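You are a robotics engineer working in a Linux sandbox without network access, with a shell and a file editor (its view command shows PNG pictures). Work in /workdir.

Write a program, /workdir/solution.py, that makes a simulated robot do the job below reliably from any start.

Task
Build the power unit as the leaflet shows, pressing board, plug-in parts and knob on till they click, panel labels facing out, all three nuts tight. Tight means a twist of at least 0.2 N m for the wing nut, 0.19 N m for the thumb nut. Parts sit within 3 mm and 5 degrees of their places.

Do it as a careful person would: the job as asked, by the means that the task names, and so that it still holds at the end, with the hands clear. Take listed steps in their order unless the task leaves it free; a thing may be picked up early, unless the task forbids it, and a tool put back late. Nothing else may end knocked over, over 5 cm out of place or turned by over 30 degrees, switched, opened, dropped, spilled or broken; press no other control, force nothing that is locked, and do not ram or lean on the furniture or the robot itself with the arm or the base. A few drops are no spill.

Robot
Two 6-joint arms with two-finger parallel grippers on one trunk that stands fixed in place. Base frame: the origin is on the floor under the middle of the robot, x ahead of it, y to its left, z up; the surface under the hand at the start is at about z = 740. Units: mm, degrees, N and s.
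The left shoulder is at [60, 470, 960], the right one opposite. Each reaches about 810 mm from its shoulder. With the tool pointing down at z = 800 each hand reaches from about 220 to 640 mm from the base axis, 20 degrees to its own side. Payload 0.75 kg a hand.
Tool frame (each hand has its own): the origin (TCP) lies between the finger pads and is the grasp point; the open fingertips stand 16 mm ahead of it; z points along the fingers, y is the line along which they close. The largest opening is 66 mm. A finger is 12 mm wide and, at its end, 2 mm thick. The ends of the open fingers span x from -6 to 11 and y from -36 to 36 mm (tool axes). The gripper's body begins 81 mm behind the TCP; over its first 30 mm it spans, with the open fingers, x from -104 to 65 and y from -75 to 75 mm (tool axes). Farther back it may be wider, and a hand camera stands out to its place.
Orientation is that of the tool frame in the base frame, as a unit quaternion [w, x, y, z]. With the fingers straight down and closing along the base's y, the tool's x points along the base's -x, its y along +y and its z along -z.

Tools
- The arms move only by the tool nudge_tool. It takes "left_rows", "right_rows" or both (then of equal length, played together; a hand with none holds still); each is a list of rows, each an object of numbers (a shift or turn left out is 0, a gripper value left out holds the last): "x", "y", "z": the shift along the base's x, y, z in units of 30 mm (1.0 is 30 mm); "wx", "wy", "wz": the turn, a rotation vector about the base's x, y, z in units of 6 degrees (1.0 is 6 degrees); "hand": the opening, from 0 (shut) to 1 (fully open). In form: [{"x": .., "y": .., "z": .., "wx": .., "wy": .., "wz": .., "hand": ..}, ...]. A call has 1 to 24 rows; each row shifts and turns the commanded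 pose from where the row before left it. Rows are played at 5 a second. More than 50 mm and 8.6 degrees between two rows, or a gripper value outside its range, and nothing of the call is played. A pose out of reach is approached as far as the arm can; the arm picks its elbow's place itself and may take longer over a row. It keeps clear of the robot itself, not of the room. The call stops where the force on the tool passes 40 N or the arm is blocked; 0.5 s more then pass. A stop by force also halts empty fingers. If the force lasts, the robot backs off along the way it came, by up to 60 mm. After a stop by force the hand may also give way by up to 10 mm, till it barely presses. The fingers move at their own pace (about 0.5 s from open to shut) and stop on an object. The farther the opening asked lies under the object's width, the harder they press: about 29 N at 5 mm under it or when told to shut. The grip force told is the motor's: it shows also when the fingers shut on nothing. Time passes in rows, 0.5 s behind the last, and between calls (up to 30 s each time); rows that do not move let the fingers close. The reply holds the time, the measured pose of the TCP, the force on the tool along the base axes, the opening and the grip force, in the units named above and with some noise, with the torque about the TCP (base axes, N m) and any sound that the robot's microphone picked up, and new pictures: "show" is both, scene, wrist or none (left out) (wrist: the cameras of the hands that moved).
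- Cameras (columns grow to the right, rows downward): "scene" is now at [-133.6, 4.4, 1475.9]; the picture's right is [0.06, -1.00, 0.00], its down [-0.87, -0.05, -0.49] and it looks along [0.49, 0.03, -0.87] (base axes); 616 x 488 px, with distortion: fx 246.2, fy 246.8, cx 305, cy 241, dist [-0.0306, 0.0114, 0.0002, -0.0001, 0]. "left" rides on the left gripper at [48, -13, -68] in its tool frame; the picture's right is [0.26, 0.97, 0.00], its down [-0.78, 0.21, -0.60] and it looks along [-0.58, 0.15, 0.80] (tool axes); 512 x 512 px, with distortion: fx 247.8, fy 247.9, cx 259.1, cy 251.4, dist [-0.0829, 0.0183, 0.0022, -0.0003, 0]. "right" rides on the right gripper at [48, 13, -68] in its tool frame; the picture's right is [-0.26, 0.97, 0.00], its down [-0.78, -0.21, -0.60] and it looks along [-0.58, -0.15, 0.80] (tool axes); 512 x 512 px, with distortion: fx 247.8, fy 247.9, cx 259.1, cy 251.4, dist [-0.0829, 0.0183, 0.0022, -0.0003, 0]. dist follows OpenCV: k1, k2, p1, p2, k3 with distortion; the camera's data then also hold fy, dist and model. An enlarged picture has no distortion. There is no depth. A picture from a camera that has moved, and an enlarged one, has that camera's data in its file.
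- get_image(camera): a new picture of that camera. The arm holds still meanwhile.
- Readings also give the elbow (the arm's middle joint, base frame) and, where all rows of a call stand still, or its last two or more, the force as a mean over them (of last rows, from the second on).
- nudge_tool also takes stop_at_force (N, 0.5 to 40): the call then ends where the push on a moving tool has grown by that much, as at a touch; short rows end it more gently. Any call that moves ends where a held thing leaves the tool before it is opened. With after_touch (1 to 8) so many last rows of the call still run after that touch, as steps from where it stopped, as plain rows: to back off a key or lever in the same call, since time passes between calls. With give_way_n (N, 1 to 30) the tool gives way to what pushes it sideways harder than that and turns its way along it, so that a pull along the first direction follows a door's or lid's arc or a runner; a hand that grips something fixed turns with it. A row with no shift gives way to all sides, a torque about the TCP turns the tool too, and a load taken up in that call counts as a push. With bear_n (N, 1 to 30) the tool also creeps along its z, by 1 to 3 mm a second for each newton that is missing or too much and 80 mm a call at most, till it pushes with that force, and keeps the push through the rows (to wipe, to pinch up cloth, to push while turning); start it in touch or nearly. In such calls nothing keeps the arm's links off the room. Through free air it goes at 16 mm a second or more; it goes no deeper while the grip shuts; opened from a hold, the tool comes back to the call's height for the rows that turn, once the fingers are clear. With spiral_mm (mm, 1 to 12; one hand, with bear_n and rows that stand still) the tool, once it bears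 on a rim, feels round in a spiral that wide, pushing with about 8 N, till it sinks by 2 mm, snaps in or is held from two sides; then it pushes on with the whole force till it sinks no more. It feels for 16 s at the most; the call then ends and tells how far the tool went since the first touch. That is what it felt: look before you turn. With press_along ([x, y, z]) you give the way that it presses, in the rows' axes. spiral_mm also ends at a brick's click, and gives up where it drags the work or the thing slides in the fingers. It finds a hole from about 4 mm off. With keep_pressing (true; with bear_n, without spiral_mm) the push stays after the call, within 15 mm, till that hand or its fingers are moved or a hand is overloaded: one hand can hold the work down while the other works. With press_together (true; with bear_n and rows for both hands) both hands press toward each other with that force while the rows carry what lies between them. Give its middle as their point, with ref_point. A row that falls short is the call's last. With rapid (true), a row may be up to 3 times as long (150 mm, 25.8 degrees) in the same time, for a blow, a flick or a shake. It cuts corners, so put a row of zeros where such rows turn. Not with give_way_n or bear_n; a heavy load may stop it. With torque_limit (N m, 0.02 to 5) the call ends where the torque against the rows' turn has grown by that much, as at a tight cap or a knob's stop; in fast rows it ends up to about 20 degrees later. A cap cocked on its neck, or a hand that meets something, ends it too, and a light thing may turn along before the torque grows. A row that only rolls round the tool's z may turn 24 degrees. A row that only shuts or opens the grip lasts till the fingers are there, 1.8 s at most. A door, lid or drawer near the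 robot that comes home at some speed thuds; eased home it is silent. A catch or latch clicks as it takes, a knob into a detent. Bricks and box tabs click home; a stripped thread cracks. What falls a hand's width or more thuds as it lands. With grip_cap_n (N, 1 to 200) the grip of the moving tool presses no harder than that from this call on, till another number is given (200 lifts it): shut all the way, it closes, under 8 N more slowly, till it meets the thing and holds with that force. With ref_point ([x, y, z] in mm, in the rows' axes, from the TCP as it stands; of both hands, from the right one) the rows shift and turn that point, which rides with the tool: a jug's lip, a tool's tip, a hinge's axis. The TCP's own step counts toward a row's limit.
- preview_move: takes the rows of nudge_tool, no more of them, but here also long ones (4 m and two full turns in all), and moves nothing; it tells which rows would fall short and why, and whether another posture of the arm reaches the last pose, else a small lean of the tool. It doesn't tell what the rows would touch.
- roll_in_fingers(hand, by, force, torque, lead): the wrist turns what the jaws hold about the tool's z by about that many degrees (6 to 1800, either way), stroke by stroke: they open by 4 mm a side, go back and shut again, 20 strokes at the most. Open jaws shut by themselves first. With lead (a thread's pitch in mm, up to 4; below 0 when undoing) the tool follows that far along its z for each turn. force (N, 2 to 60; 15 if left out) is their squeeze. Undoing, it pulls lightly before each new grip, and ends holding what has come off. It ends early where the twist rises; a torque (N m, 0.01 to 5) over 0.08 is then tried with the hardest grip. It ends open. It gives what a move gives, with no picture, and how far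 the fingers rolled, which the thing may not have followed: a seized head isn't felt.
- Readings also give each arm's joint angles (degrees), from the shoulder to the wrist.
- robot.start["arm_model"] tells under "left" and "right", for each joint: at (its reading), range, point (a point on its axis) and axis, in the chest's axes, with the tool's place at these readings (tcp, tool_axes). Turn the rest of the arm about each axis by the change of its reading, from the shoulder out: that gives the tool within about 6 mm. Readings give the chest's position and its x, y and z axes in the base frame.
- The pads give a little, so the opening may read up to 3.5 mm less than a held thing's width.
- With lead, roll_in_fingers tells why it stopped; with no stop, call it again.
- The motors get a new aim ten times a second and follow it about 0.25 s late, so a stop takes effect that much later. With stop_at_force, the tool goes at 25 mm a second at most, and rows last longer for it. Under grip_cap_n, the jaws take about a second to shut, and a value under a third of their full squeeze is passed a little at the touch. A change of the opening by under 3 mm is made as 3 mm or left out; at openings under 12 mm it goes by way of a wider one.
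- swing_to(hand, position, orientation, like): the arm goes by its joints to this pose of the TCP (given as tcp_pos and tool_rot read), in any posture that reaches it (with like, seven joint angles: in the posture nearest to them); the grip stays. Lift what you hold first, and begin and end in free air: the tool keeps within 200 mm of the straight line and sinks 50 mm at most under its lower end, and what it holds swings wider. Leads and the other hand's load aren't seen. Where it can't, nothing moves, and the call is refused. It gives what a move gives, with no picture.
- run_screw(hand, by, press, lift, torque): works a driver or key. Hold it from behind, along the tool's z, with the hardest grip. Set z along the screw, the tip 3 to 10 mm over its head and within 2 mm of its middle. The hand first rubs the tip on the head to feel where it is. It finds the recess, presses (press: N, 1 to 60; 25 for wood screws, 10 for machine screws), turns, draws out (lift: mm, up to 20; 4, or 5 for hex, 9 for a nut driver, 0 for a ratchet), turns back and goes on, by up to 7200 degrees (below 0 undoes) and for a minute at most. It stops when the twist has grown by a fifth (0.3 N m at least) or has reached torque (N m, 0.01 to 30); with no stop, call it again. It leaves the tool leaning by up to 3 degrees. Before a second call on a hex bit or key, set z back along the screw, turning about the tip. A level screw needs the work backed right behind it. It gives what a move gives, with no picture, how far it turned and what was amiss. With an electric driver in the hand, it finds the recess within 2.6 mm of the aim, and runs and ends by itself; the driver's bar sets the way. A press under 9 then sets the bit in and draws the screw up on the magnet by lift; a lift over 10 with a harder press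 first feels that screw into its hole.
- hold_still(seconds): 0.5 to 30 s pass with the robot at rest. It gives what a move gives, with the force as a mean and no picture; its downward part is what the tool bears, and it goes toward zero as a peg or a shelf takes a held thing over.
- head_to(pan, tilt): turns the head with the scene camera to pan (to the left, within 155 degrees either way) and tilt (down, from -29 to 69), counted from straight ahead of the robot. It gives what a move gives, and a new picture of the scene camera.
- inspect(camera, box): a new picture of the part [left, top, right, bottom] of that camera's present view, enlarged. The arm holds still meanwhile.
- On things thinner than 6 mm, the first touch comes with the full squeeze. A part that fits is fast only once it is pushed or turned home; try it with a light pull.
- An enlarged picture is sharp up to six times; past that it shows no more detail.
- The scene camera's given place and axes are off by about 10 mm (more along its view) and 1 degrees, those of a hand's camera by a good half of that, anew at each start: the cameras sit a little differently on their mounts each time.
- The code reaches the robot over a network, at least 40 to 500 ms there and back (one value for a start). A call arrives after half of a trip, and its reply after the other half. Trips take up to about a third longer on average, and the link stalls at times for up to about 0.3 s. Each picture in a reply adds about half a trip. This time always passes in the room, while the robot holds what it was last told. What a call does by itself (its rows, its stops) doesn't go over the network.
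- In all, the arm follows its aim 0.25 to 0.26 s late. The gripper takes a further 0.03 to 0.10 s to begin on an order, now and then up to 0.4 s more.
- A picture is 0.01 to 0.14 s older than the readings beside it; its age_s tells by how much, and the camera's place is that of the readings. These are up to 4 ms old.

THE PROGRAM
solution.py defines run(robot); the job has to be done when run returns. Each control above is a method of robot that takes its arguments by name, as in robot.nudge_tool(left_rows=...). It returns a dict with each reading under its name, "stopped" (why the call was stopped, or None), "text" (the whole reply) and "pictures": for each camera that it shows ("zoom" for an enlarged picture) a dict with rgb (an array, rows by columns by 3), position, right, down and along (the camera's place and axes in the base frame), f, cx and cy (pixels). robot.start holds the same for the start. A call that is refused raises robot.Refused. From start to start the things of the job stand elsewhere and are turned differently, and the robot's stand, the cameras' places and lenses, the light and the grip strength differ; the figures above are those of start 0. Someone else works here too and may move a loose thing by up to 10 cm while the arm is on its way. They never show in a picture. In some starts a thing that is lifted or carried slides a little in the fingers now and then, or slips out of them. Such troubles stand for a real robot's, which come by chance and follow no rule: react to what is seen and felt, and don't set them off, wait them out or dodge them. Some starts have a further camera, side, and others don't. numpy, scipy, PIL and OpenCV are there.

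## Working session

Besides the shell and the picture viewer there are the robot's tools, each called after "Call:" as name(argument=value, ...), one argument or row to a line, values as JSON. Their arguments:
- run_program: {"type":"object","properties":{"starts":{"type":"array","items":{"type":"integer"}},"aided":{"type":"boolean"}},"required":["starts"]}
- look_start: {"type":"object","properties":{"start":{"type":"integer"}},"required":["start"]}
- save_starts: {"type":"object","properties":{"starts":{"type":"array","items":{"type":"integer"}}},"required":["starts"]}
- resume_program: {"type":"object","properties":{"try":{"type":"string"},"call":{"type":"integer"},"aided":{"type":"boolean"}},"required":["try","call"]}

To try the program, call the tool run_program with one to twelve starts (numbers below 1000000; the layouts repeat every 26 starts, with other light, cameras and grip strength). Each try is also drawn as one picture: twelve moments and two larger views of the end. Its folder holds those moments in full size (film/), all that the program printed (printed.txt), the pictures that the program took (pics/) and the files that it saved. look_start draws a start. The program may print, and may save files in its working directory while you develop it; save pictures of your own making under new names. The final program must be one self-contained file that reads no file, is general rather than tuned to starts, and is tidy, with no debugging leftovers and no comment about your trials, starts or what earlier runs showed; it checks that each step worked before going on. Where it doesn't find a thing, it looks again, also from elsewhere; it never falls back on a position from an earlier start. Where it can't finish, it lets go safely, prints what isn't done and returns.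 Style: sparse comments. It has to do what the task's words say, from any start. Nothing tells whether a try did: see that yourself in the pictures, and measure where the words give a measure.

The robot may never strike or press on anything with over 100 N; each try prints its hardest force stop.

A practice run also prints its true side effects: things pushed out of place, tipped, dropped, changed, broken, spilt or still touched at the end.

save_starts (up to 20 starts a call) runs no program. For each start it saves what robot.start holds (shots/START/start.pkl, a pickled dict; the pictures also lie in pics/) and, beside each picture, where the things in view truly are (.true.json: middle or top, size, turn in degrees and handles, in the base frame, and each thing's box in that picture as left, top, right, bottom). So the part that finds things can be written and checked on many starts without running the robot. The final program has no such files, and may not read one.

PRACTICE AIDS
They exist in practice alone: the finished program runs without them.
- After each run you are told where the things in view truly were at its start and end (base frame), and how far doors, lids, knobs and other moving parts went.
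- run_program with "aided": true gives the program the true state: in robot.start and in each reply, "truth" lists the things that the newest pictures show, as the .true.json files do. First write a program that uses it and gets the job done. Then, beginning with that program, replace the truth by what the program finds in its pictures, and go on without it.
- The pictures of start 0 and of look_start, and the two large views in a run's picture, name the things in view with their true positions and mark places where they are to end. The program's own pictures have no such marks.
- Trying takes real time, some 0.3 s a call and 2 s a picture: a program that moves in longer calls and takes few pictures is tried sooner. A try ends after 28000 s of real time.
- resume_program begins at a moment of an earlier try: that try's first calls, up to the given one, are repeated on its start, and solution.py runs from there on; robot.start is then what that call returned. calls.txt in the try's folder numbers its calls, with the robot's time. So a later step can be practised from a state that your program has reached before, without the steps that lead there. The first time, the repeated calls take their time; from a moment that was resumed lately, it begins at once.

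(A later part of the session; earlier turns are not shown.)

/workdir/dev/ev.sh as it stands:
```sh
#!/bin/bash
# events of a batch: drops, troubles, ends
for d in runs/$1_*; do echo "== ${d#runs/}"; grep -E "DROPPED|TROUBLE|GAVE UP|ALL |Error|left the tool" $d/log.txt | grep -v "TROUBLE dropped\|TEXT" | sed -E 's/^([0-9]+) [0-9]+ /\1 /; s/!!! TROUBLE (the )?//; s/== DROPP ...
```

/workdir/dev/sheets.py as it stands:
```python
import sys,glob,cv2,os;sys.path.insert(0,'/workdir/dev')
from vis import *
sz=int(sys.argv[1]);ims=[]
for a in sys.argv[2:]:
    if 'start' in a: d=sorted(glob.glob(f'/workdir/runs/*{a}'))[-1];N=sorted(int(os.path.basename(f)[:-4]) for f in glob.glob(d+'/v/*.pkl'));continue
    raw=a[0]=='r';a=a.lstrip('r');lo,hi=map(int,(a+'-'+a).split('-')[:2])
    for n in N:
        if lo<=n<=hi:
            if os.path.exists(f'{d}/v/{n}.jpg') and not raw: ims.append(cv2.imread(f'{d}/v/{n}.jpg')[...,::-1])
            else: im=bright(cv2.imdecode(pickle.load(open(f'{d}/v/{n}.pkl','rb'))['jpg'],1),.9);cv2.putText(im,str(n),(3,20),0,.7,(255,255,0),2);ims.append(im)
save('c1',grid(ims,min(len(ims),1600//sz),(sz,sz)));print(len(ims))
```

Call:
run_program(
  starts=[392,394,402,404,405,406,408,409,410,411,412,413],
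)

```text
start 392: the program ran to its end; ended at 2493 s after 1810 calls; force stops 0; side effects: none; picture: runs/058_start392/film.png
truly, at the start (base frame, mm): unit chassis middle [519.0, 204.0, 781.0], turned -92.0 degrees; white transformer seat middle [363.0, 311.0, 747.0], turned -173.0 degrees; ring transformer middle [310.0, 222.0, 755.0], turned 27.0 degrees; clamp disc middle [355.0, 69.0, 744.0], turned -96.0 degrees; case fan middle [671.0, -180.0, 765.0], turned -2.0 degrees; white front panel middle [490.0, 505.0, 775.0], turned -90.0 degrees; black rear panel middle [530.0, 505.0, 775.0], turned -90.0 degrees; unit lid middle [336.0, 560.0, 753.0], turned -63.0 degrees; main board middle [505.0, -42.0, 752.0], turned -70.0 degrees; blue capacitor middle [372.0, -19.0, 752.0], turned -168.0 degrees; blue capacitor middle [498.0, -286.0, 752.0], turned 63.0 degrees; yellow choke middle [297.0, -180.0, 751.0], turned 153.0 degrees; red relay middle [628.0, -88.0, 751.0], turned -40.0 degrees; black heat sink middle [420.0, -207.0, 756.0], turned -49.0 degrees; white fuse middle [276.0, -25.0, 755.0], turned -90.0 degrees; white fuse middle [312.0, -25.0, 755.0], turned -90.0 degrees
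truly, at the end (base frame, mm): unit chassis middle [423.0, 221.0, 781.0], turned -50.0 degrees; white front panel middle [377.0, 181.0, 777.0], turned -50.0 degrees; unit lid middle [433.0, 230.0, 821.0], turned -50.0 degrees; thumb nut middle [514.0, 133.0, 817.0], turned -79.0 degrees; thumb nut middle [353.0, 326.0, 817.0], turned 103.0 degrees; orange knob middle [442.0, 145.0, 822.0], turned 55.0 degrees; green terminal plug middle [403.0, 113.0, 758.0], turned -49.0 degrees

start 394: the program ran to its end; ended at 2733 s after 2064 calls; force stops 0; side effects: none; picture: runs/058_start394/film.png
truly, at the start (base frame, mm): unit chassis middle [448.0, 114.0, 781.0], turned -85.0 degrees; white transformer seat middle [255.0, 197.0, 747.0], turned -101.0 degrees; ring transformer middle [250.0, 118.0, 755.0], turned -170.0 degrees; clamp disc middle [254.0, 32.0, 744.0], turned -88.0 degrees; case fan middle [635.0, -223.0, 765.0], turned -84.0 degrees; white front panel middle [490.0, 405.0, 775.0], turned -90.0 degrees; black rear panel middle [530.0, 405.0, 775.0], turned -90.0 degrees; unit lid middle [346.0, 415.0, 753.0], turned -86.0 degrees; main board middle [510.0, -132.0, 752.0], turned -93.0 degrees; blue capacitor middle [622.0, -13.0, 752.0], turned 37.0 degrees; blue capacitor middle [614.0, -154.0, 752.0], turned -103.0 degrees; yellow choke middle [536.0, -285.0, 751.0], turned 26.0 degrees; red relay middle [406.0, -305.0, 751.0], turned -7.0 degrees; black heat sink middle [275.0, -249.0, 756.0], turned 76.0 degrees; white fuse middle [276.0, -125.0, 755.0], turned -90.0 degrees; white fuse middle [312.0, -125.0, 755.0], turned -90.0 degrees
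truly, at the end (base frame, mm): unit chassis middle [367.0, 126.0, 781.0], turned -100.0 degrees; white front panel middle [307.0, 136.0, 777.0], turned -100.0 degrees; unit lid middle [382.0, 124.0, 821.0], turned -100.0 degrees; thumb nut middle [359.0, 0.0, 817.0], turned 173.0 degrees; thumb nut middle [402.0, 248.0, 817.0], turned 67.0 degrees; orange knob middle [323.0, 63.0, 822.0], turned -115.0 degrees; green terminal plug middle [272.0, 71.0, 758.0], turned -100.0 degrees

start 402: the program ran to its end; ended at 2375 s after 1864 calls; force stops 0; side effects: none; picture: runs/058_start402/film.png
truly, at the start (base frame, mm): unit chassis middle [469.0, 244.0, 781.0], turned -178.0 degrees; white transformer seat middle [265.0, 328.0, 747.0], turned -109.0 degrees; ring transformer middle [268.0, 228.0, 755.0], turned 41.0 degrees; clamp disc middle [251.0, 143.0, 744.0], turned -89.0 degrees; case fan middle [295.0, -120.0, 765.0], turned -66.0 degrees; white front panel middle [490.0, 505.0, 775.0], turned -90.0 degrees; black rear panel middle [530.0, 505.0, 775.0], turned -90.0 degrees; unit lid middle [363.0, 556.0, 753.0], turned -92.0 degrees; main board middle [509.0, -22.0, 752.0], turned -89.0 degrees; blue capacitor middle [389.0, -99.0, 752.0], turned 177.0 degrees; blue capacitor middle [612.0, -233.0, 752.0], turned 154.0 degrees; yellow choke middle [525.0, -261.0, 751.0], turned 102.0 degrees; red relay middle [640.0, -138.0, 751.0], turned 148.0 degrees; black heat sink middle [514.0, -186.0, 756.0], turned 112.0 degrees; white fuse middle [276.0, -25.0, 755.0], turned -90.0 degrees; white fuse middle [312.0, -25.0, 755.0], turned -90.0 degrees
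truly, at the end (base frame, mm): unit chassis middle [444.0, 256.0, 781.0], turned -171.0 degrees; white front panel middle [435.0, 316.0, 777.0], turned -171.0 degrees; unit lid middle [447.0, 241.0, 821.0], turned -171.0 degrees; main board middle [407.0, 236.0, 764.0], turned -171.0 degrees; thumb nut middle [322.0, 222.0, 817.0], turned -109.0 degrees; orange knob middle [371.0, 277.0, 822.0], turned -99.0 degrees; green terminal plug middle [362.0, 328.0, 758.0], turned -171.0 degrees

start 404: the program ran to its end; ended at 2421 s after 1686 calls; force stops 0; side effects: none; picture: runs/058_start404/film.png
truly, at the start (base frame, mm): unit chassis middle [460.0, 299.0, 781.0], turned -74.0 degrees; white transformer seat middle [275.0, 427.0, 747.0], turned -82.0 degrees; ring transformer middle [262.0, 334.0, 755.0], turned -83.0 degrees; clamp disc middle [290.0, 252.0, 744.0], turned -93.0 degrees; case fan middle [336.0, -176.0, 765.0], turned -152.0 degrees; black rear panel middle [530.0, 605.0, 775.0], turned -90.0 degrees; unit lid middle [342.0, 685.0, 753.0], turned -82.0 degrees; main board middle [571.0, 29.0, 752.0], turned -99.0 degrees; blue capacitor middle [333.0, -81.0, 752.0], turned -27.0 degrees; blue capacitor middle [395.0, -157.0, 752.0], turned 63.0 degrees; yellow choke middle [416.0, 50.0, 751.0], turned 131.0 degrees; red relay middle [443.0, -243.0, 751.0], turned 133.0 degrees; black heat sink middle [229.0, 85.0, 756.0], turned -75.0 degrees; white fuse middle [276.0, 75.0, 755.0], turned -90.0 degrees; white fuse middle [312.0, 75.0, 755.0], turned -90.0 degrees; wing nut middle [395.0, -71.0, 747.0], turned -134.0 degrees
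truly, at the end (base frame, mm): unit chassis middle [456.0, 299.0, 781.0], turned -74.0 degrees; white front panel middle [398.0, 283.0, 777.0], turned -74.0 degrees; unit lid middle [470.0, 302.0, 821.0], turned -74.0 degrees; main board middle [481.0, 265.0, 764.0], turned -74.0 degrees; thumb nut middle [504.0, 182.0, 817.0], turned -136.0 degrees; orange knob middle [443.0, 222.0, 822.0], turned -115.0 degrees

start 405: the program ran to its end; ended at 2604 s after 1872 calls; force stops 0; side effects: none; picture: runs/058_start405/film.png
truly, at the start (base frame, mm): unit chassis middle [486.0, 202.0, 781.0], turned -81.0 degrees; white transformer seat middle [269.0, 342.0, 747.0], turned -75.0 degrees; ring transformer middle [282.0, 230.0, 755.0], turned -98.0 degrees; clamp disc middle [253.0, 147.0, 744.0], turned 144.0 degrees; case fan middle [457.0, -166.0, 765.0], turned 76.0 degrees; white front panel middle [490.0, 505.0, 775.0], turned -90.0 degrees; black rear panel middle [530.0, 505.0, 775.0], turned -90.0 degrees; unit lid middle [358.0, 537.0, 753.0], turned 95.0 degrees; main board middle [598.0, -86.0, 752.0], turned 57.0 degrees; blue capacitor middle [389.0, -144.0, 752.0], turned 129.0 degrees; blue capacitor middle [287.0, -208.0, 752.0], turned 7.0 degrees; yellow choke middle [318.0, -344.0, 751.0], turned -73.0 degrees; red relay middle [349.0, -205.0, 751.0], turned 13.0 degrees; black heat sink middle [356.0, -275.0, 756.0], turned 96.0 degrees; white fuse middle [276.0, -25.0, 755.0], turned -90.0 degrees; white fuse middle [312.0, -25.0, 755.0], turned -90.0 degrees
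truly, at the end (base frame, mm): unit chassis middle [406.0, 220.0, 781.0], turned -48.0 degrees; case fan middle [334.0, 262.0, 771.0], turned -48.0 degrees; white front panel middle [361.0, 179.0, 777.0], turned -48.0 degrees; unit lid middle [417.0, 228.0, 821.0], turned -48.0 degrees; main board middle [443.0, 200.0, 764.0], turned -48.0 degrees; thumb nut middle [332.0, 323.0, 817.0], turned 89.0 degrees; thumb nut middle [501.0, 136.0, 817.0], turned -8.0 degrees; orange knob middle [428.0, 144.0, 822.0], turned -140.0 degrees; green terminal plug middle [391.0, 112.0, 758.0], turned -48.0 degrees

start 406: the program ran to its end; ended at 2122 s after 1510 calls; force stops 0; side effects: none; picture: runs/058_start406/film.png
truly, at the start (base frame, mm): unit chassis middle [496.0, 100.0, 781.0], turned -90.0 degrees; white transformer seat middle [334.0, 218.0, 747.0], turned -103.0 degrees; ring transformer middle [315.0, 113.0, 755.0], turned -97.0 degrees; clamp disc middle [344.0, 42.0, 744.0], turned -87.0 degrees; case fan middle [549.0, -405.0, 765.0], turned 7.0 degrees; white front panel middle [540.0, 405.0, 775.0], turned -90.0 degrees; black rear panel middle [580.0, 405.0, 775.0], turned -90.0 degrees; unit lid middle [410.0, 435.0, 753.0], turned -103.0 degrees; main board middle [565.0, -145.0, 752.0], turned -90.0 degrees; blue capacitor middle [360.0, -209.0, 752.0], turned -9.0 degrees; blue capacitor middle [301.0, -23.0, 752.0], turned -48.0 degrees; yellow choke middle [412.0, -273.0, 751.0], turned 88.0 degrees; red relay middle [423.0, -112.0, 751.0], turned -40.0 degrees; black heat sink middle [659.0, -306.0, 756.0], turned 110.0 degrees; white fuse middle [326.0, -125.0, 755.0], turned -90.0 degrees; white fuse middle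 [362.0, -125.0, 755.0], turned -90.0 degrees
truly, at the end (base frame, mm): unit chassis middle [382.0, 137.0, 781.0], turned -99.0 degrees; unit lid middle [396.0, 135.0, 821.0], turned -99.0 degrees; main board middle [390.0, 96.0, 764.0], turned -99.0 degrees; thumb nut middle [466.0, -297.0, 747.0], turned 152.0 degrees; orange knob middle [338.0, 74.0, 823.0], turned -10.0 degrees; green terminal plug middle [288.0, 82.0, 758.0], turned -99.0 degrees
Stopped, because the knob or its place is out of reach. Not done: knob, thumb nut, thumb nut

start 408: the program ran to its end; ended at 2810 s after 1746 calls; force stops 1, the hardest at 40 N; side effects: none; picture: runs/058_start408/film.png
truly, at the start (base frame, mm): unit chassis middle [485.0, 267.0, 781.0], turned -83.0 degrees; white transformer seat middle [249.0, 358.0, 747.0], turned 154.0 degrees; ring transformer middle [286.0, 263.0, 755.0], turned -88.0 degrees; clamp disc middle [205.0, -28.0, 744.0], turned 129.0 degrees; case fan middle [617.0, -126.0, 765.0], turned 140.0 degrees; white front panel middle [490.0, 555.0, 775.0], turned -90.0 degrees; black rear panel middle [530.0, 555.0, 775.0], turned -90.0 degrees; unit lid middle [332.0, 626.0, 753.0], turned 112.0 degrees; main board middle [491.0, 15.0, 752.0], turned -84.0 degrees; blue capacitor middle [303.0, 119.0, 752.0], turned -13.0 degrees; blue capacitor middle [371.0, 19.0, 752.0], turned -64.0 degrees; yellow choke middle [543.0, -244.0, 751.0], turned -172.0 degrees; red relay middle [304.0, -66.0, 751.0], turned -142.0 degrees; black heat sink middle [600.0, 26.0, 756.0], turned -86.0 degrees; white fuse middle [276.0, 25.0, 755.0], turned -90.0 degrees; white fuse middle [312.0, 25.0, 755.0], turned -90.0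 degrees
truly, at the end (base frame, mm): unit chassis middle [483.0, 268.0, 781.0], turned -83.0 degrees; ring transformer middle [520.0, 353.0, 764.0], turned -113.0 degrees; case fan middle [448.0, 344.0, 771.0], turned -83.0 degrees; white front panel middle [423.0, 260.0, 777.0], turned -83.0 degrees; unit lid middle [496.0, 270.0, 821.0], turned -83.0 degrees; main board middle [502.0, 230.0, 764.0], turned -82.0 degrees; thumb nut middle [481.0, 395.0, 817.0], turned 69.0 degrees; thumb nut middle [513.0, 145.0, 817.0], turned -81.0 degrees; orange knob middle [457.0, 195.0, 822.0], turned -99.0 degrees; green terminal plug middle [409.0, 188.0, 758.0], turned -82.0 degrees

start 409: the program ran to its end; ended at 2310 s after 1771 calls; force stops 0; side effects: none; picture: runs/058_start409/film.png
truly, at the start (base frame, mm): unit chassis middle [446.0, 150.0, 781.0], turned -90.0 degrees; white transformer seat middle [300.0, 163.0, 747.0], turned -92.0 degrees; ring transformer middle [584.0, 228.0, 755.0], turned 2.0 degrees; clamp disc middle [296.0, 84.0, 744.0], turned 11.0 degrees; case fan middle [609.0, -296.0, 765.0], turned -134.0 degrees; white front panel middle [490.0, 455.0, 775.0], turned -90.0 degrees; black rear panel middle [530.0, 455.0, 775.0], turned -90.0 degrees; unit lid middle [352.0, 493.0, 753.0], turned 78.0 degrees; main board middle [526.0, -79.0, 752.0], turned -86.0 degrees; blue capacitor middle [417.0, -150.0, 752.0], turned 167.0 degrees; blue capacitor middle [367.0, -354.0, 752.0], turned -12.0 degrees; yellow choke middle [352.0, -287.0, 751.0], turned -164.0 degrees; red relay middle [460.0, -234.0, 751.0], turned -144.0 degrees; black heat sink middle [258.0, -211.0, 756.0], turned 125.0 degrees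; white fuse middle [276.0, -75.0, 755.0], turned -90.0 degrees; white fuse middle [312.0, -75.0, 755.0], turned -90.0 degrees
truly, at the end (base frame, mm): unit chassis middle [398.0, 170.0, 781.0], turned -112.0 degrees; white front panel middle [341.0, 192.0, 777.0], turned -112.0 degrees; unit lid middle [412.0, 165.0, 821.0], turned -112.0 degrees; thumb nut middle [458.0, 281.0, 817.0], turned 131.0 degrees; thumb nut middle [364.0, 48.0, 817.0], turned -141.0 degrees; orange knob middle [342.0, 118.0, 822.0], turned -160.0 degrees; green terminal plug middle [294.0, 136.0, 758.0], turned -113.0 degrees

start 410: the program ran to its end; ended at 2425 s after 1790 calls; force stops 0; side effects: none; picture: runs/058_start410/film.png
truly, at the start (base frame, mm): unit chassis middle [502.0, 48.0, 781.0], turned -75.0 degrees; white transformer seat middle [314.0, 243.0, 747.0], turned 58.0 degrees; ring transformer middle [305.0, 50.0, 755.0], turned -101.0 degrees; clamp disc middle [245.0, -65.0, 744.0], turned 123.0 degrees; case fan middle [300.0, -333.0, 765.0], turned -174.0 degrees; white front panel middle [490.0, 355.0, 775.0], turned -90.0 degrees; black rear panel middle [530.0, 355.0, 775.0], turned -90.0 degrees; unit lid middle [345.0, 461.0, 753.0], turned 85.0 degrees; main board middle [562.0, -198.0, 752.0], turned -88.0 degrees; blue capacitor middle [424.0, -246.0, 752.0], turned -2.0 degrees; blue capacitor middle [396.0, -315.0, 752.0], turned 135.0 degrees; yellow choke middle [580.0, -433.0, 751.0], turned 78.0 degrees; red relay middle [694.0, -323.0, 751.0], turned 175.0 degrees; black heat sink middle [366.0, -159.0, 756.0], turned 98.0 degrees; white fuse middle [276.0, -175.0, 755.0], turned -90.0 degrees; white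 fuse middle [312.0, -175.0, 755.0], turned -90.0 degrees
truly, at the end (base frame, mm): unit chassis middle [351.0, 77.0, 781.0], turned -80.0 degrees; white front panel middle [291.0, 67.0, 777.0], turned -80.0 degrees; unit lid middle [366.0, 79.0, 821.0], turned -80.0 degrees; thumb nut middle [342.0, 203.0, 817.0], turned -168.0 degrees; thumb nut middle [387.0, -45.0, 817.0], turned 61.0 degrees; orange knob middle [331.0, 1.0, 822.0], turned 101.0 degrees; green terminal plug middle [281.0, -7.0, 758.0], turned -80.0 degrees

start 411: the program ran to its end; ended at 2573 s after 1920 calls; force stops 0; side effects: none; picture: runs/058_start411/film.png
truly, at the start (base frame, mm): unit chassis middle [476.0, 252.0, 781.0], turned -91.0 degrees; white transformer seat middle [314.0, 355.0, 747.0], turned -93.0 degrees; ring transformer middle [312.0, 274.0, 755.0], turned -154.0 degrees; clamp disc middle [316.0, 174.0, 744.0], turned -50.0 degrees; case fan middle [498.0, -160.0, 765.0], turned 28.0 degrees; white front panel middle [540.0, 555.0, 775.0], turned -90.0 degrees; black rear panel middle [580.0, 555.0, 775.0], turned -90.0 degrees; unit lid middle [361.0, 569.0, 753.0], turned -95.0 degrees; main board middle [633.0, -66.0, 752.0], turned -165.0 degrees; blue capacitor middle [414.0, 67.0, 752.0], turned -44.0 degrees; blue capacitor middle [634.0, 92.0, 752.0], turned -111.0 degrees; yellow choke middle [286.0, -219.0, 751.0], turned 157.0 degrees; red relay middle [432.0, 1.0, 751.0], turned -148.0 degrees; black heat sink middle [341.0, -82.0, 756.0], turned 45.0 degrees; white fuse middle [326.0, 25.0, 755.0], turned -90.0 degrees; white fuse middle [362.0, 25.0, 755.0], turned -90.0 degrees
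truly, at the end (base frame, mm): unit chassis middle [440.0, 253.0, 781.0], turned -107.0 degrees; ring transformer middle [510.0, 314.0, 764.0], turned 147.0 degrees; white front panel middle [382.0, 270.0, 777.0], turned -107.0 degrees; unit lid middle [453.0, 249.0, 821.0], turned -107.0 degrees; main board middle [442.0, 211.0, 764.0], turned -107.0 degrees; thumb nut middle [491.0, 369.0, 817.0], turned 178.0 degrees; thumb nut middle [416.0, 128.0, 817.0], turned -76.0 degrees; orange knob middle [386.0, 197.0, 822.0], turned 85.0 degrees; green terminal plug middle [340.0, 211.0, 758.0], turned -107.0 degrees

start 412: the program ran to its end; ended at 2684 s after 2081 calls; force stops 0; side effects: none; picture: runs/058_start412/film.png
truly, at the start (base frame, mm): unit chassis middle [453.0, 154.0, 781.0], turned -89.0 degrees; white transformer seat middle [268.0, 219.0, 747.0], turned -101.0 degrees; ring transformer middle [269.0, 101.0, 755.0], turned -127.0 degrees; clamp disc middle [404.0, -164.0, 744.0], turned 48.0 degrees; case fan middle [480.0, -336.0, 765.0], turned 54.0 degrees; white front panel middle [490.0, 455.0, 775.0], turned -90.0 degrees; black rear panel middle [530.0, 455.0, 775.0], turned -90.0 degrees; unit lid middle [339.0, 453.0, 753.0], turned -100.0 degrees; main board middle [530.0, -121.0, 752.0], turned -83.0 degrees; blue capacitor middle [287.0, -236.0, 752.0], turned 150.0 degrees; blue capacitor middle [545.0, -293.0, 752.0], turned 149.0 degrees; yellow choke middle [588.0, 66.0, 751.0], turned 120.0 degrees; red relay middle [355.0, -372.0, 751.0], turned 152.0 degrees; black heat sink middle [412.0, -248.0, 756.0], turned 179.0 degrees; white fuse middle [276.0, -75.0, 755.0], turned -90.0 degrees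; white fuse middle [312.0, -75.0, 755.0], turned -90.0 degrees
truly, at the end (base frame, mm): unit chassis middle [396.0, 167.0, 781.0], turned -86.0 degrees; black rear panel middle [485.0, 175.0, 777.0], turned 94.0 degrees; unit lid middle [409.0, 169.0, 821.0], turned -86.0 degrees; main board middle [413.0, 128.0, 764.0], turned -86.0 degrees; thumb nut middle [419.0, 43.0, 817.0], turned 140.0 degrees; orange knob middle [366.0, 96.0, 822.0], turned 138.0 degrees

start 413: the program ran to its end; ended at 2489 s after 1844 calls; force stops 0; side effects: none; picture: runs/058_start413/film.png
truly, at the start (base frame, mm): unit chassis middle [484.0, 144.0, 781.0], turned -179.0 degrees; white transformer seat middle [270.0, 214.0, 747.0], turned 97.0 degrees; ring transformer middle [275.0, 102.0, 755.0], turned -166.0 degrees; clamp disc middle [275.0, -11.0, 744.0], turned 98.0 degrees; case fan middle [377.0, -82.0, 765.0], turned -60.0 degrees; white front panel middle [490.0, 405.0, 775.0], turned -90.0 degrees; black rear panel middle [530.0, 405.0, 775.0], turned -90.0 degrees; unit lid middle [352.0, 415.0, 753.0], turned 82.0 degrees; main board middle [533.0, -126.0, 752.0], turned -101.0 degrees; blue capacitor middle [705.0, -270.0, 752.0], turned -85.0 degrees; blue capacitor middle [429.0, -258.0, 752.0], turned 42.0 degrees; yellow choke middle [513.0, -282.0, 751.0], turned -5.0 degrees; red relay middle [294.0, -247.0, 751.0], turned 64.0 degrees; black heat sink middle [369.0, -276.0, 756.0], turned -87.0 degrees; white fuse middle [276.0, -125.0, 755.0], turned -90.0 degrees; white fuse middle [312.0, -125.0, 755.0], turned -90.0 degrees
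truly, at the end (base frame, mm): unit chassis middle [394.0, 159.0, 781.0], turned -168.0 degrees; unit lid middle [397.0, 144.0, 821.0], turned -168.0 degrees; thumb nut middle [521.0, 171.0, 817.0], turned 73.0 degrees; thumb nut middle [274.0, 119.0, 817.0], turned -122.0 degrees; orange knob middle [319.0, 177.0, 822.0], turned -150.0 degrees; green terminal plug middle [309.0, 227.0, 758.0], turned -168.0 degrees
```

```bash
cd /workdir; bash dev/ev.sh 058; python3 dev/nm.py 058 | cut -c1-300
```

```text
== 058_start392
1810 ALL OVER;
== 058_start394
1747 thumb nut does not go in;2064 ALL OVER;
== 058_start402
999 a poor grip on the terminal block;1003 terminal block is not where it was;1864 ALL OVER;
== 058_start404
774 relay is not where it was;1686 ALL OVER;
== 058_start405
1872 ALL OVER;
== 058_start406
1495 knob does not sit right;1496 knob or its place is out of reach;1497 knob or its place is out of reach;1498 knob or its place is out of reach;1499 knob or its place is out of reach;1500 knob or its place is out of reach;1501 knob or its place is out of reach;1502 knob or its place is out of reach;1503 knob or its place is out of reach;1504 knob or its place is out of reach;1505 knob or its place is out of reach;1506 knob or its place is out of reach;1507 knob or its place is out of reach;1508 knob or its place is out of reach;1510 ALL OVER;
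== 058_start408
740 left the force on the tool passed its limit at 40 N (the readings ;1746 ALL OVER;
== 058_start409
1771 ALL OVER;
== 058_start410
107 board is not where it was;1790 ALL OVER;
== 058_start411
64 a poor grip on the seat;68 seat is not where it was;1920 ALL OVER;
== 058_start412
225 disc is not where it was;1272 rear panel has turned in the fingers;2081 ALL OVER;
== 058_start413
1844 ALL OVER;
survey 276 54:410:board 54:410:board 59:392:board 59:392:board 60:409:board 61:408:heat  61:409:board
margin 78 1:408:heat  16:405:wing  19:413:wing  20:394:rack 20:402:fan 20:409:wing  21:410:wing 
sight 1063 0.0:402:1003:terminal 0.0:404:774:relay 0.0:412:225:disc 0.01:411:68:seat 0.09:410:107:board 0.43:404:570:capacitor 0.44:410:1378:thumb
held 1218 0.36:394:1352:knob 0.36:411:1104:termi 0.4:410:1257:knob 0.42:412:654:choke 0.43:394:1103:termi 0.43:404:530:choke 0.43:410:1259:knob
unit 848 0.0:392:1249:lid 0.0:392:1253:lid 0.0:392:1274:lid 0.0:394:1293:lid 0.0:394:1297:lid 0.0:394:1318:lid 0.0:402:1233:lid
check 240 -9.9:406:1495:knob -6.8:412:1860:thumb -6.6:394:1432:thumb -6.5:402:1627:thumb -6.4:392:1597:thumb -6.3:410:1582:thumb -6.2:413:1375:thumb
push 308 -26:394:fuse -26:404:choke -26:406:knob -26:410:choke -26:411:knob -26:411:termi -20:392:capac
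twist wing  12 0.28:413:3 0.29:394:2 0.29:408:2 0.3:404:2 0.31:409:3 0.31:411:3 0.32:410:4
panel 28 0.39:412:1324 0.47:394:1188 0.48:412:1346 0.6:406:1310 0.61:402:1188 0.62:413:1201 0.7:410:1090
twist thumb 22 0.25:405:3 0.26:404:4 0.26:411:3 0.27:402:3 0.27:411:3 0.28:392:2 0.28:408:2
press 4 -24:404:choke -18:404:choke -12:394:fuse -12:404:choke
```

```bash
cd /workdir && awk '$1>=1440 && $1<=1497' runs/058_start406/log.txt | cut -c1-170; echo; awk '$1>=1225 && $1<=1380' runs/058_start412/log.txt | cut -c1-200;  python3 dev/sheets.py 400 058_start406 1480-1495
```

```text
1445 1943 sunk [0.3 -0.7 0.2 -0.3 -0.6 -0.2]
1449 1947 unit 0.00 0 [0.0 0.0 0.4 0.1 -0.0 0.0]
1450 1947 sight lid 0.98 0.96 592 [-0.3 -0.1 -0.5 0.1 0.5 0.2]
1450 1947 check [-0.3 -0.6 0.0 -0.1 -0.0 0.0] 
1450 1947 #### STATE 17 knob
1450 1947 == pick knob 1.05 right 24 19.95
1453 1956 sight knob 0.56 0.94 420 [0.2 -0.3 0.7 0.0 0.0 -4.2]
1457 1961 at [-1.8 0.4 0.2 0.1 -0.1 0.0]
1458 1963 grip 22.80 26.20
1460 1964 held 0.47 479 [0.2 0.2 0.3 -0.1 -0.1 0.1] 22.80
1460 1964 put 0.76 True [337.6 74.8 811.9]
1462 1969 held 0.50 473 [0.0 0.0 0.0 0.0 -0.0 -0.0] 22.80
1463 1969 unit 0.88 363 [0.8 0.7 -0.3 0.0 -0.6 0.2]
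1466 1972 held 0.48 473 [0.0 0.0 0.0 0.0 -0.0 -0.0] 22.80
1467 1972 unit 0.82 304 [-1.0 0.2 0.7 0.0 0.6 -0.0]
1468 1974 at [-1.0 1.3 0.7 0.0 -0.8 0.3]
1472 1980 at [1.1 -0.3 0.3 -0.1 0.3 0.4]
1476 1984 at [0.1 -0.9 -0.4 -0.3 -0.2 -0.1]
1482 1990 sunk [0.5 -0.4 1.5 0.1 -0.4 -0.2]
1483 1992 push 8 [0.6 -0.2 1.4 0.2 -0.3 -0.2] [0.7 2.6 8.9]
1484 1992 held 0.47 473 [0.0 0.0 0.0 0.0 -0.0 -0.0] 22.80
1485 1995 push 14 [-0.0 -0.8 1.3 0.4 -0.3 -0.2] [1.5 2.3 7.2]
1486 1995 held 0.48 473 [0.0 0.0 0.0 0.0 -0.0 0.0] 22.80
1487 1998 push 20 [-0.4 -1.0 1.3 0.5 -0.3 -0.3] [3.1 5.9 6.2]
1488 1998 held 0.48 478 [-0.2 -0.0 0.0 0.1 -0.2 -0.0] 22.80
1489 2002 push 26 [-3.2 -6.6 -7.5 -0.2 0.1 -0.4] [3.4 6.3 0.6]
1490 2002 anchor [-5.9 0.0 8.3 0.7 -3.3 -0.2]
1490 2002 held 0.55 227 [-5.9 0.0 8.3 0.7 -3.3 -0.2] 22.30
1494 2008 unit 0.82 357 [0.0 0.7 0.1 -0.1 0.0 0.2]
1495 2008 sight knob 0.55 0.79 291 [0.2 0.3 0.3 0.3 0.3 -0.2]
1495 2008 check [-6.3 -7.6 0.0 2.6 -1.6 -0.6] 
1495 2008 !!! TROUBLE the knob does not sit right
1496 2010 freeing 23 0 inf
1496 2010 !!! TROUBLE the knob or its place is out of reach
1497 2018 freeing 23 0 inf
1497 2018 !!! TROUBLE the knob or its place is out of reach

1225 1542 unit 0.65 234 [-2.6 0.3 0.7 0.4 0.0 -1.1]
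1228 1550 sight rear panel 0.89 0.74 486 [-0.7 -0.5 0.0 -0.0 -0.0 -0.1]
1228 1550 evidence [1138.7 532.9] [176.2 -59.0]
1228 1550 votes [841.0 0.0]
1228 1550 == pick rear panel 0.05 left 2 0.88
1231 1558 sight rear panel 0.85 0.69 590 [0.8 -0.2 0.1 -0.0 -0.0 0.1]
1235 1562 at [0.1 -0.5 0.1 -0.3 -0.1 0.9]
1236 1563 grip 1.60 33.30
1237 1565 put 0.03 True [508.8 182.8 746.9]
1244 1574 panel 0.88 0.83 0.82 [0.0 -0.4 -1.5 0.6 -0.3 -0.9] [-0.0 0.2 0.0 -0.3 -0.0 0.5]
1245 1574 unit 0.79 402 [-0.4 0.6 0.3 0.4 0.2 -0.0]
1248 1578 unit 0.77 386 [-0.1 0.1 -0.2 -0.1 -0.0 0.1]
1249 1579 at [-0.6 -0.9 0.1 -0.1 -0.1 0.2]
1253 1583 at [0.2 0.9 -0.8 0.1 0.1 0.9]
1257 1588 at [0.1 0.3 -0.8 -0.1 -0.1 0.9]
1263 1594 sunk [2.9 0.2 30.8 -0.2 -0.8 1.0]
1264 1597 wiggled [3.6 -0.7 31.2 0.0 -0.7 1.0]
1271 1604 panel 0.86 0.82 0.82 [-11.5 -0.3 -1.6 0.4 -15.4 -0.2] [-0.0 0.3 0.0 -0.4 -0.0 0.2]
1272 1604 unit 0.80 398 [0.2 -0.2 0.0 0.1 0.0 -0.0]
1272 1604 !!! TROUBLE the rear panel has turned in the fingers
1274 1607 == aside rear panel
1282 1622 panel 0.89 0.86 0.85 [0.2 -0.1 0.6 0.2 0.3 -0.2] [-0.0 0.3 0.0 -0.3 -0.0 0.1]
1295 1635 sunk [1.2 -1.4 0.3 0.4 -0.5 -0.1]
1306 1655 search rear panel 0.73 0.73 [488.9 474.9 774.2] [-0.7 -0.2 10.0]
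1308 1666 sight rear panel 0.49 0.60 551 [-0.6 -5.5 0.1 0.0 -0.0 -2.3]
1308 1666 evidence [767.6 1014.9] [22.1 -12.9]
1308 1666 votes [212.2 0.0]
1308 1666 == pick rear panel 0.07 left 2 4.12
1311 1674 sight rear panel 0.60 0.64 522 [-0.2 0.0 0.0 0.0 0.0 1.3]
1315 1678 at [-0.7 -0.1 -0.8 -0.4 0.2 0.5]
1316 1680 grip 1.60 32.80
1317 1681 put 0.02 True [508.6 183.3 746.8]
1324 1694 panel 0.53 0.39 0.41 [12.5 -0.6 10.4 0.5 4.1 -0.7] [0.0 1.5 0.0 -1.2 0.0 0.4]
1325 1694 unit 0.77 408 [-0.1 0.4 0.2 0.0 0.0 0.0]
1326 1696 play 1.73
1329 1698 unit 0.75 415 [-0.0 -0.4 -0.4 -0.0 0.0 0.1]
1330 1699 at [1.1 1.3 1.1 -0.2 -0.6 0.1]
1334 1704 at [-0.5 -0.1 -0.6 0.0 -0.5 -0.1]
1338 1707 sunk [-0.3 -4.3 46.3 -0.2 -1.0 -0.6]
1339 1710 wiggled [-0.2 -4.2 46.1 0.0 -0.8 -0.8]
1346 1718 panel 0.48 0.90 0.75 [6.0 -1.4 -12.4 1.0 0.1 -0.7] [0.0 0.3 -0.0 0.0 0.0 0.6]
1347 1718 unit 0.80 408 [-0.1 0.2 0.4 -0.0 -0.0 -0.0]
1350 1722 unit 0.71 408 [0.2 -0.2 -0.5 -0.0 0.0 0.0]
1351 1723 at [-1.3 0.9 -0.7 0.4 0.3 0.1]
1353 1726 play 1.58
1356 1729 at [-0.1 2.4 0.9 -0.3 -0.2 0.6]
1360 1733 at [-1.0 1.2 2.3 0.2 0.5 0.7]
1372 1744 sunk [-0.4 0.2 0.2 0.2 -0.2 0.4]
1378 1754 unit 0.80 426 [0.1 -0.3 -0.4 -0.3 -0.2 -0.1]
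1379 1754 sight rear panel 0.51 0.76 409 [0.1 -0.5 -0.4 -0.5 0.2 -0.4]
1379 1754 check [-0.1 -0.1 0.0 0.0 0.1 -0.2] 
1379 1754 #### STATE 16 lid
6
```

View /workdir/pics/c1.png

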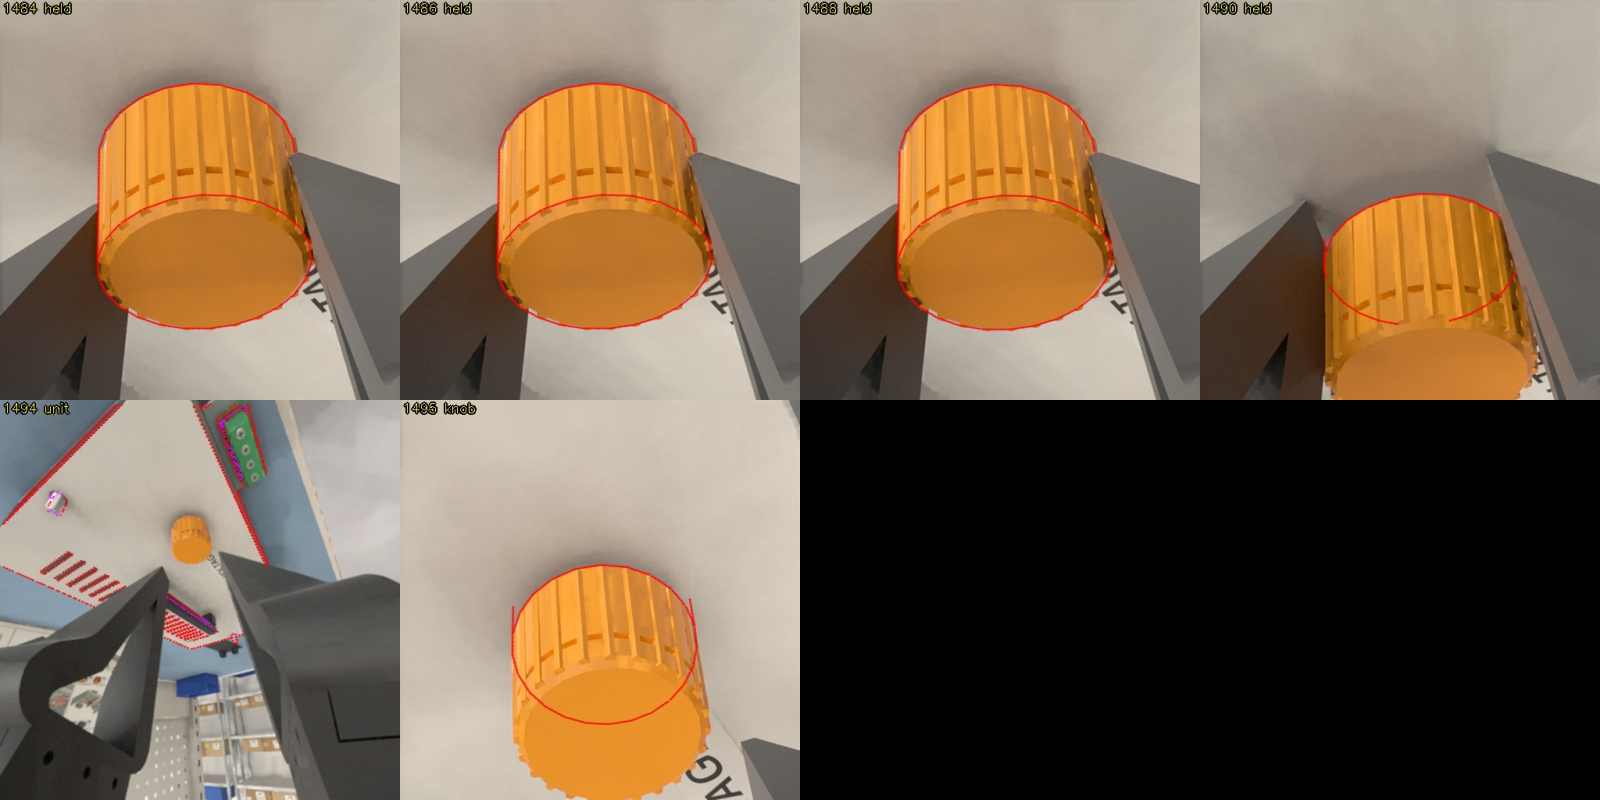

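```bash
cd /workdir && python3 dev/sheets.py 400 058_start412 1228 1271 1299-1308 1324 1379; grep -n -A32 "^def evidence" src/*.py | cut -d- -f3- ; grep -n -B1 -A14 "def panel\|rear panel" src/c_parts.py | cut -d- -f2- | head -50
```

```text
8
src/h_find.py:85:def evidence(view, shape, poses, others):
    """For each of several like poses, the area (sq mm) in which colours and edges speak for it alone."""
    pixels = pixels_on(view, shape, poses[0], 9000, 4)
    scale, codes = view.scale(apply(poses[0], shape.middle)), colour_codes(view)[pixels[:, 1], pixels[:, 0]]
    colours = np.array([cast([(shape, T), *others], view.pose[:3, 3], view.rays(pixels))[1] for T in poses])
    telling = (colours != colours[0]).any(0)
    area = LIKENESS[codes[telling], colours[:, telling]].sum(1) * np.ptp(pixels, axis=0).prod() / len(pixels) / scale ** 2
    lines = [Outline(view, shape, T, [*others, *view.hand], 5000) for T in poses]
    places = [line.place(T)[0] for line, T in zip(lines, poses)]
    edges = np.zeros(len(poses))
    for k, (line, T) in enumerate(zip(lines, poses)):
        own = np.max([KDTree(other).query(places[k])[0] for other in places], 0) > max(0.6 * scale, 2.5)
        error, strength, _ = line.match(T, 4, 1, 3)
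        edges[k] = (line.weight * own) @ (strength / (1 + (error / 2.5) ** 4) - 0.4) * 2.5 / scale
    log("evidence", area, edges)  #D
    return area + edges


def grounded(shape, T):
    """The pose in which the shape, turned so, touches z = 0 with its middle over the origin."""
    return shift(-np.r_[apply(T, shape.middle)[:2], apply(T, shape.corners)[:, 2].min()]) @ T


def rests(shape, sides):
    """The poses in which the shape lies on z = 0 with one of these sides up."""
    poses, faces = [], ConvexHull(shape.corners).equations
    for side in sides:
        face = faces[np.argmax((faces[:, :3] @ SIDES[side]) / (faces[:, :3] @ shape.middle + faces[:, 3]))]
        poses.append(np.eye(4) if side == "z" else grounded(shape, turn(Rotation.align_vectors(UP, -face[:3])[0].as_rotvec())))
    return poses


def disk(radius):

99:def panel_solids(colour, prints):
    plate = prism([(-121, 0), (121, 0), (124, 3), (124, 61.5), (-124, 61.5), (-124, 3)], -1, 1, colour)
    return [s.at(rx(90 * DEG)) for s in (plate, *prints)]


def stand_solids(length, width, x, y, gap, clip, height):
    return [prism(rect(length, width), 0, 4, "black"),
            *[prism(rect(clip, 3, i * x, j * y + k * gap), 4, height, "black", "")
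              for i, j, k in product((-1, 1), repeat=3)]]


LEAFLET_LEAN = 60 * DEG
SHAPES = {name: Shape(solids) for name, solids in {
    "chassis": chassis_solids(),
    "stud": [rod(3, 0, 13, "white")],
-
                                          spot(rect(228, 3.2, 0, 7), 1.1, "teal")]),
1.1, -1, "white", "b"),
                                         *[prism(rect(4, 40, x, 30), -1.1, 1.1, "grey", "bt") for x in range(-105, -48, 8)]]),
    "knob": [rod(12.1, 0, 17, "orange"), rod(3.4, -0.05, 0, "copper", "b")],
    "thumb nut": [rod(7.5, 0, 4, "brass", "b"), rod(12.6, 4, 13.8, "brass"), rod(3.35, -0.05, 13.85, "ink", "bt")],
    "rack": stand_solids(230, 66, 84, 20, 4.5, 20, 18),
    "fuse holder": stand_solids(84, 70, 19.5, 18, 9, 9, 17),
    "leaflet": [block(0, 350, -215, 215, -3, 0, "white").at(ry(-LEAFLET_LEAN))],
}.items()}
SHAPES["heat sink"].repeats, SHAPES["lid"].repeats = (-6.05, 6.05), (-10, 10)


def finger_solids(side):
    """A finger in tool axes when shut: a triangular frame whose tip alone touches a held thing."""
    def slab(outline, use, thick=1.65, taper=0.377):
        x, z = np.array(outline, float).T
```

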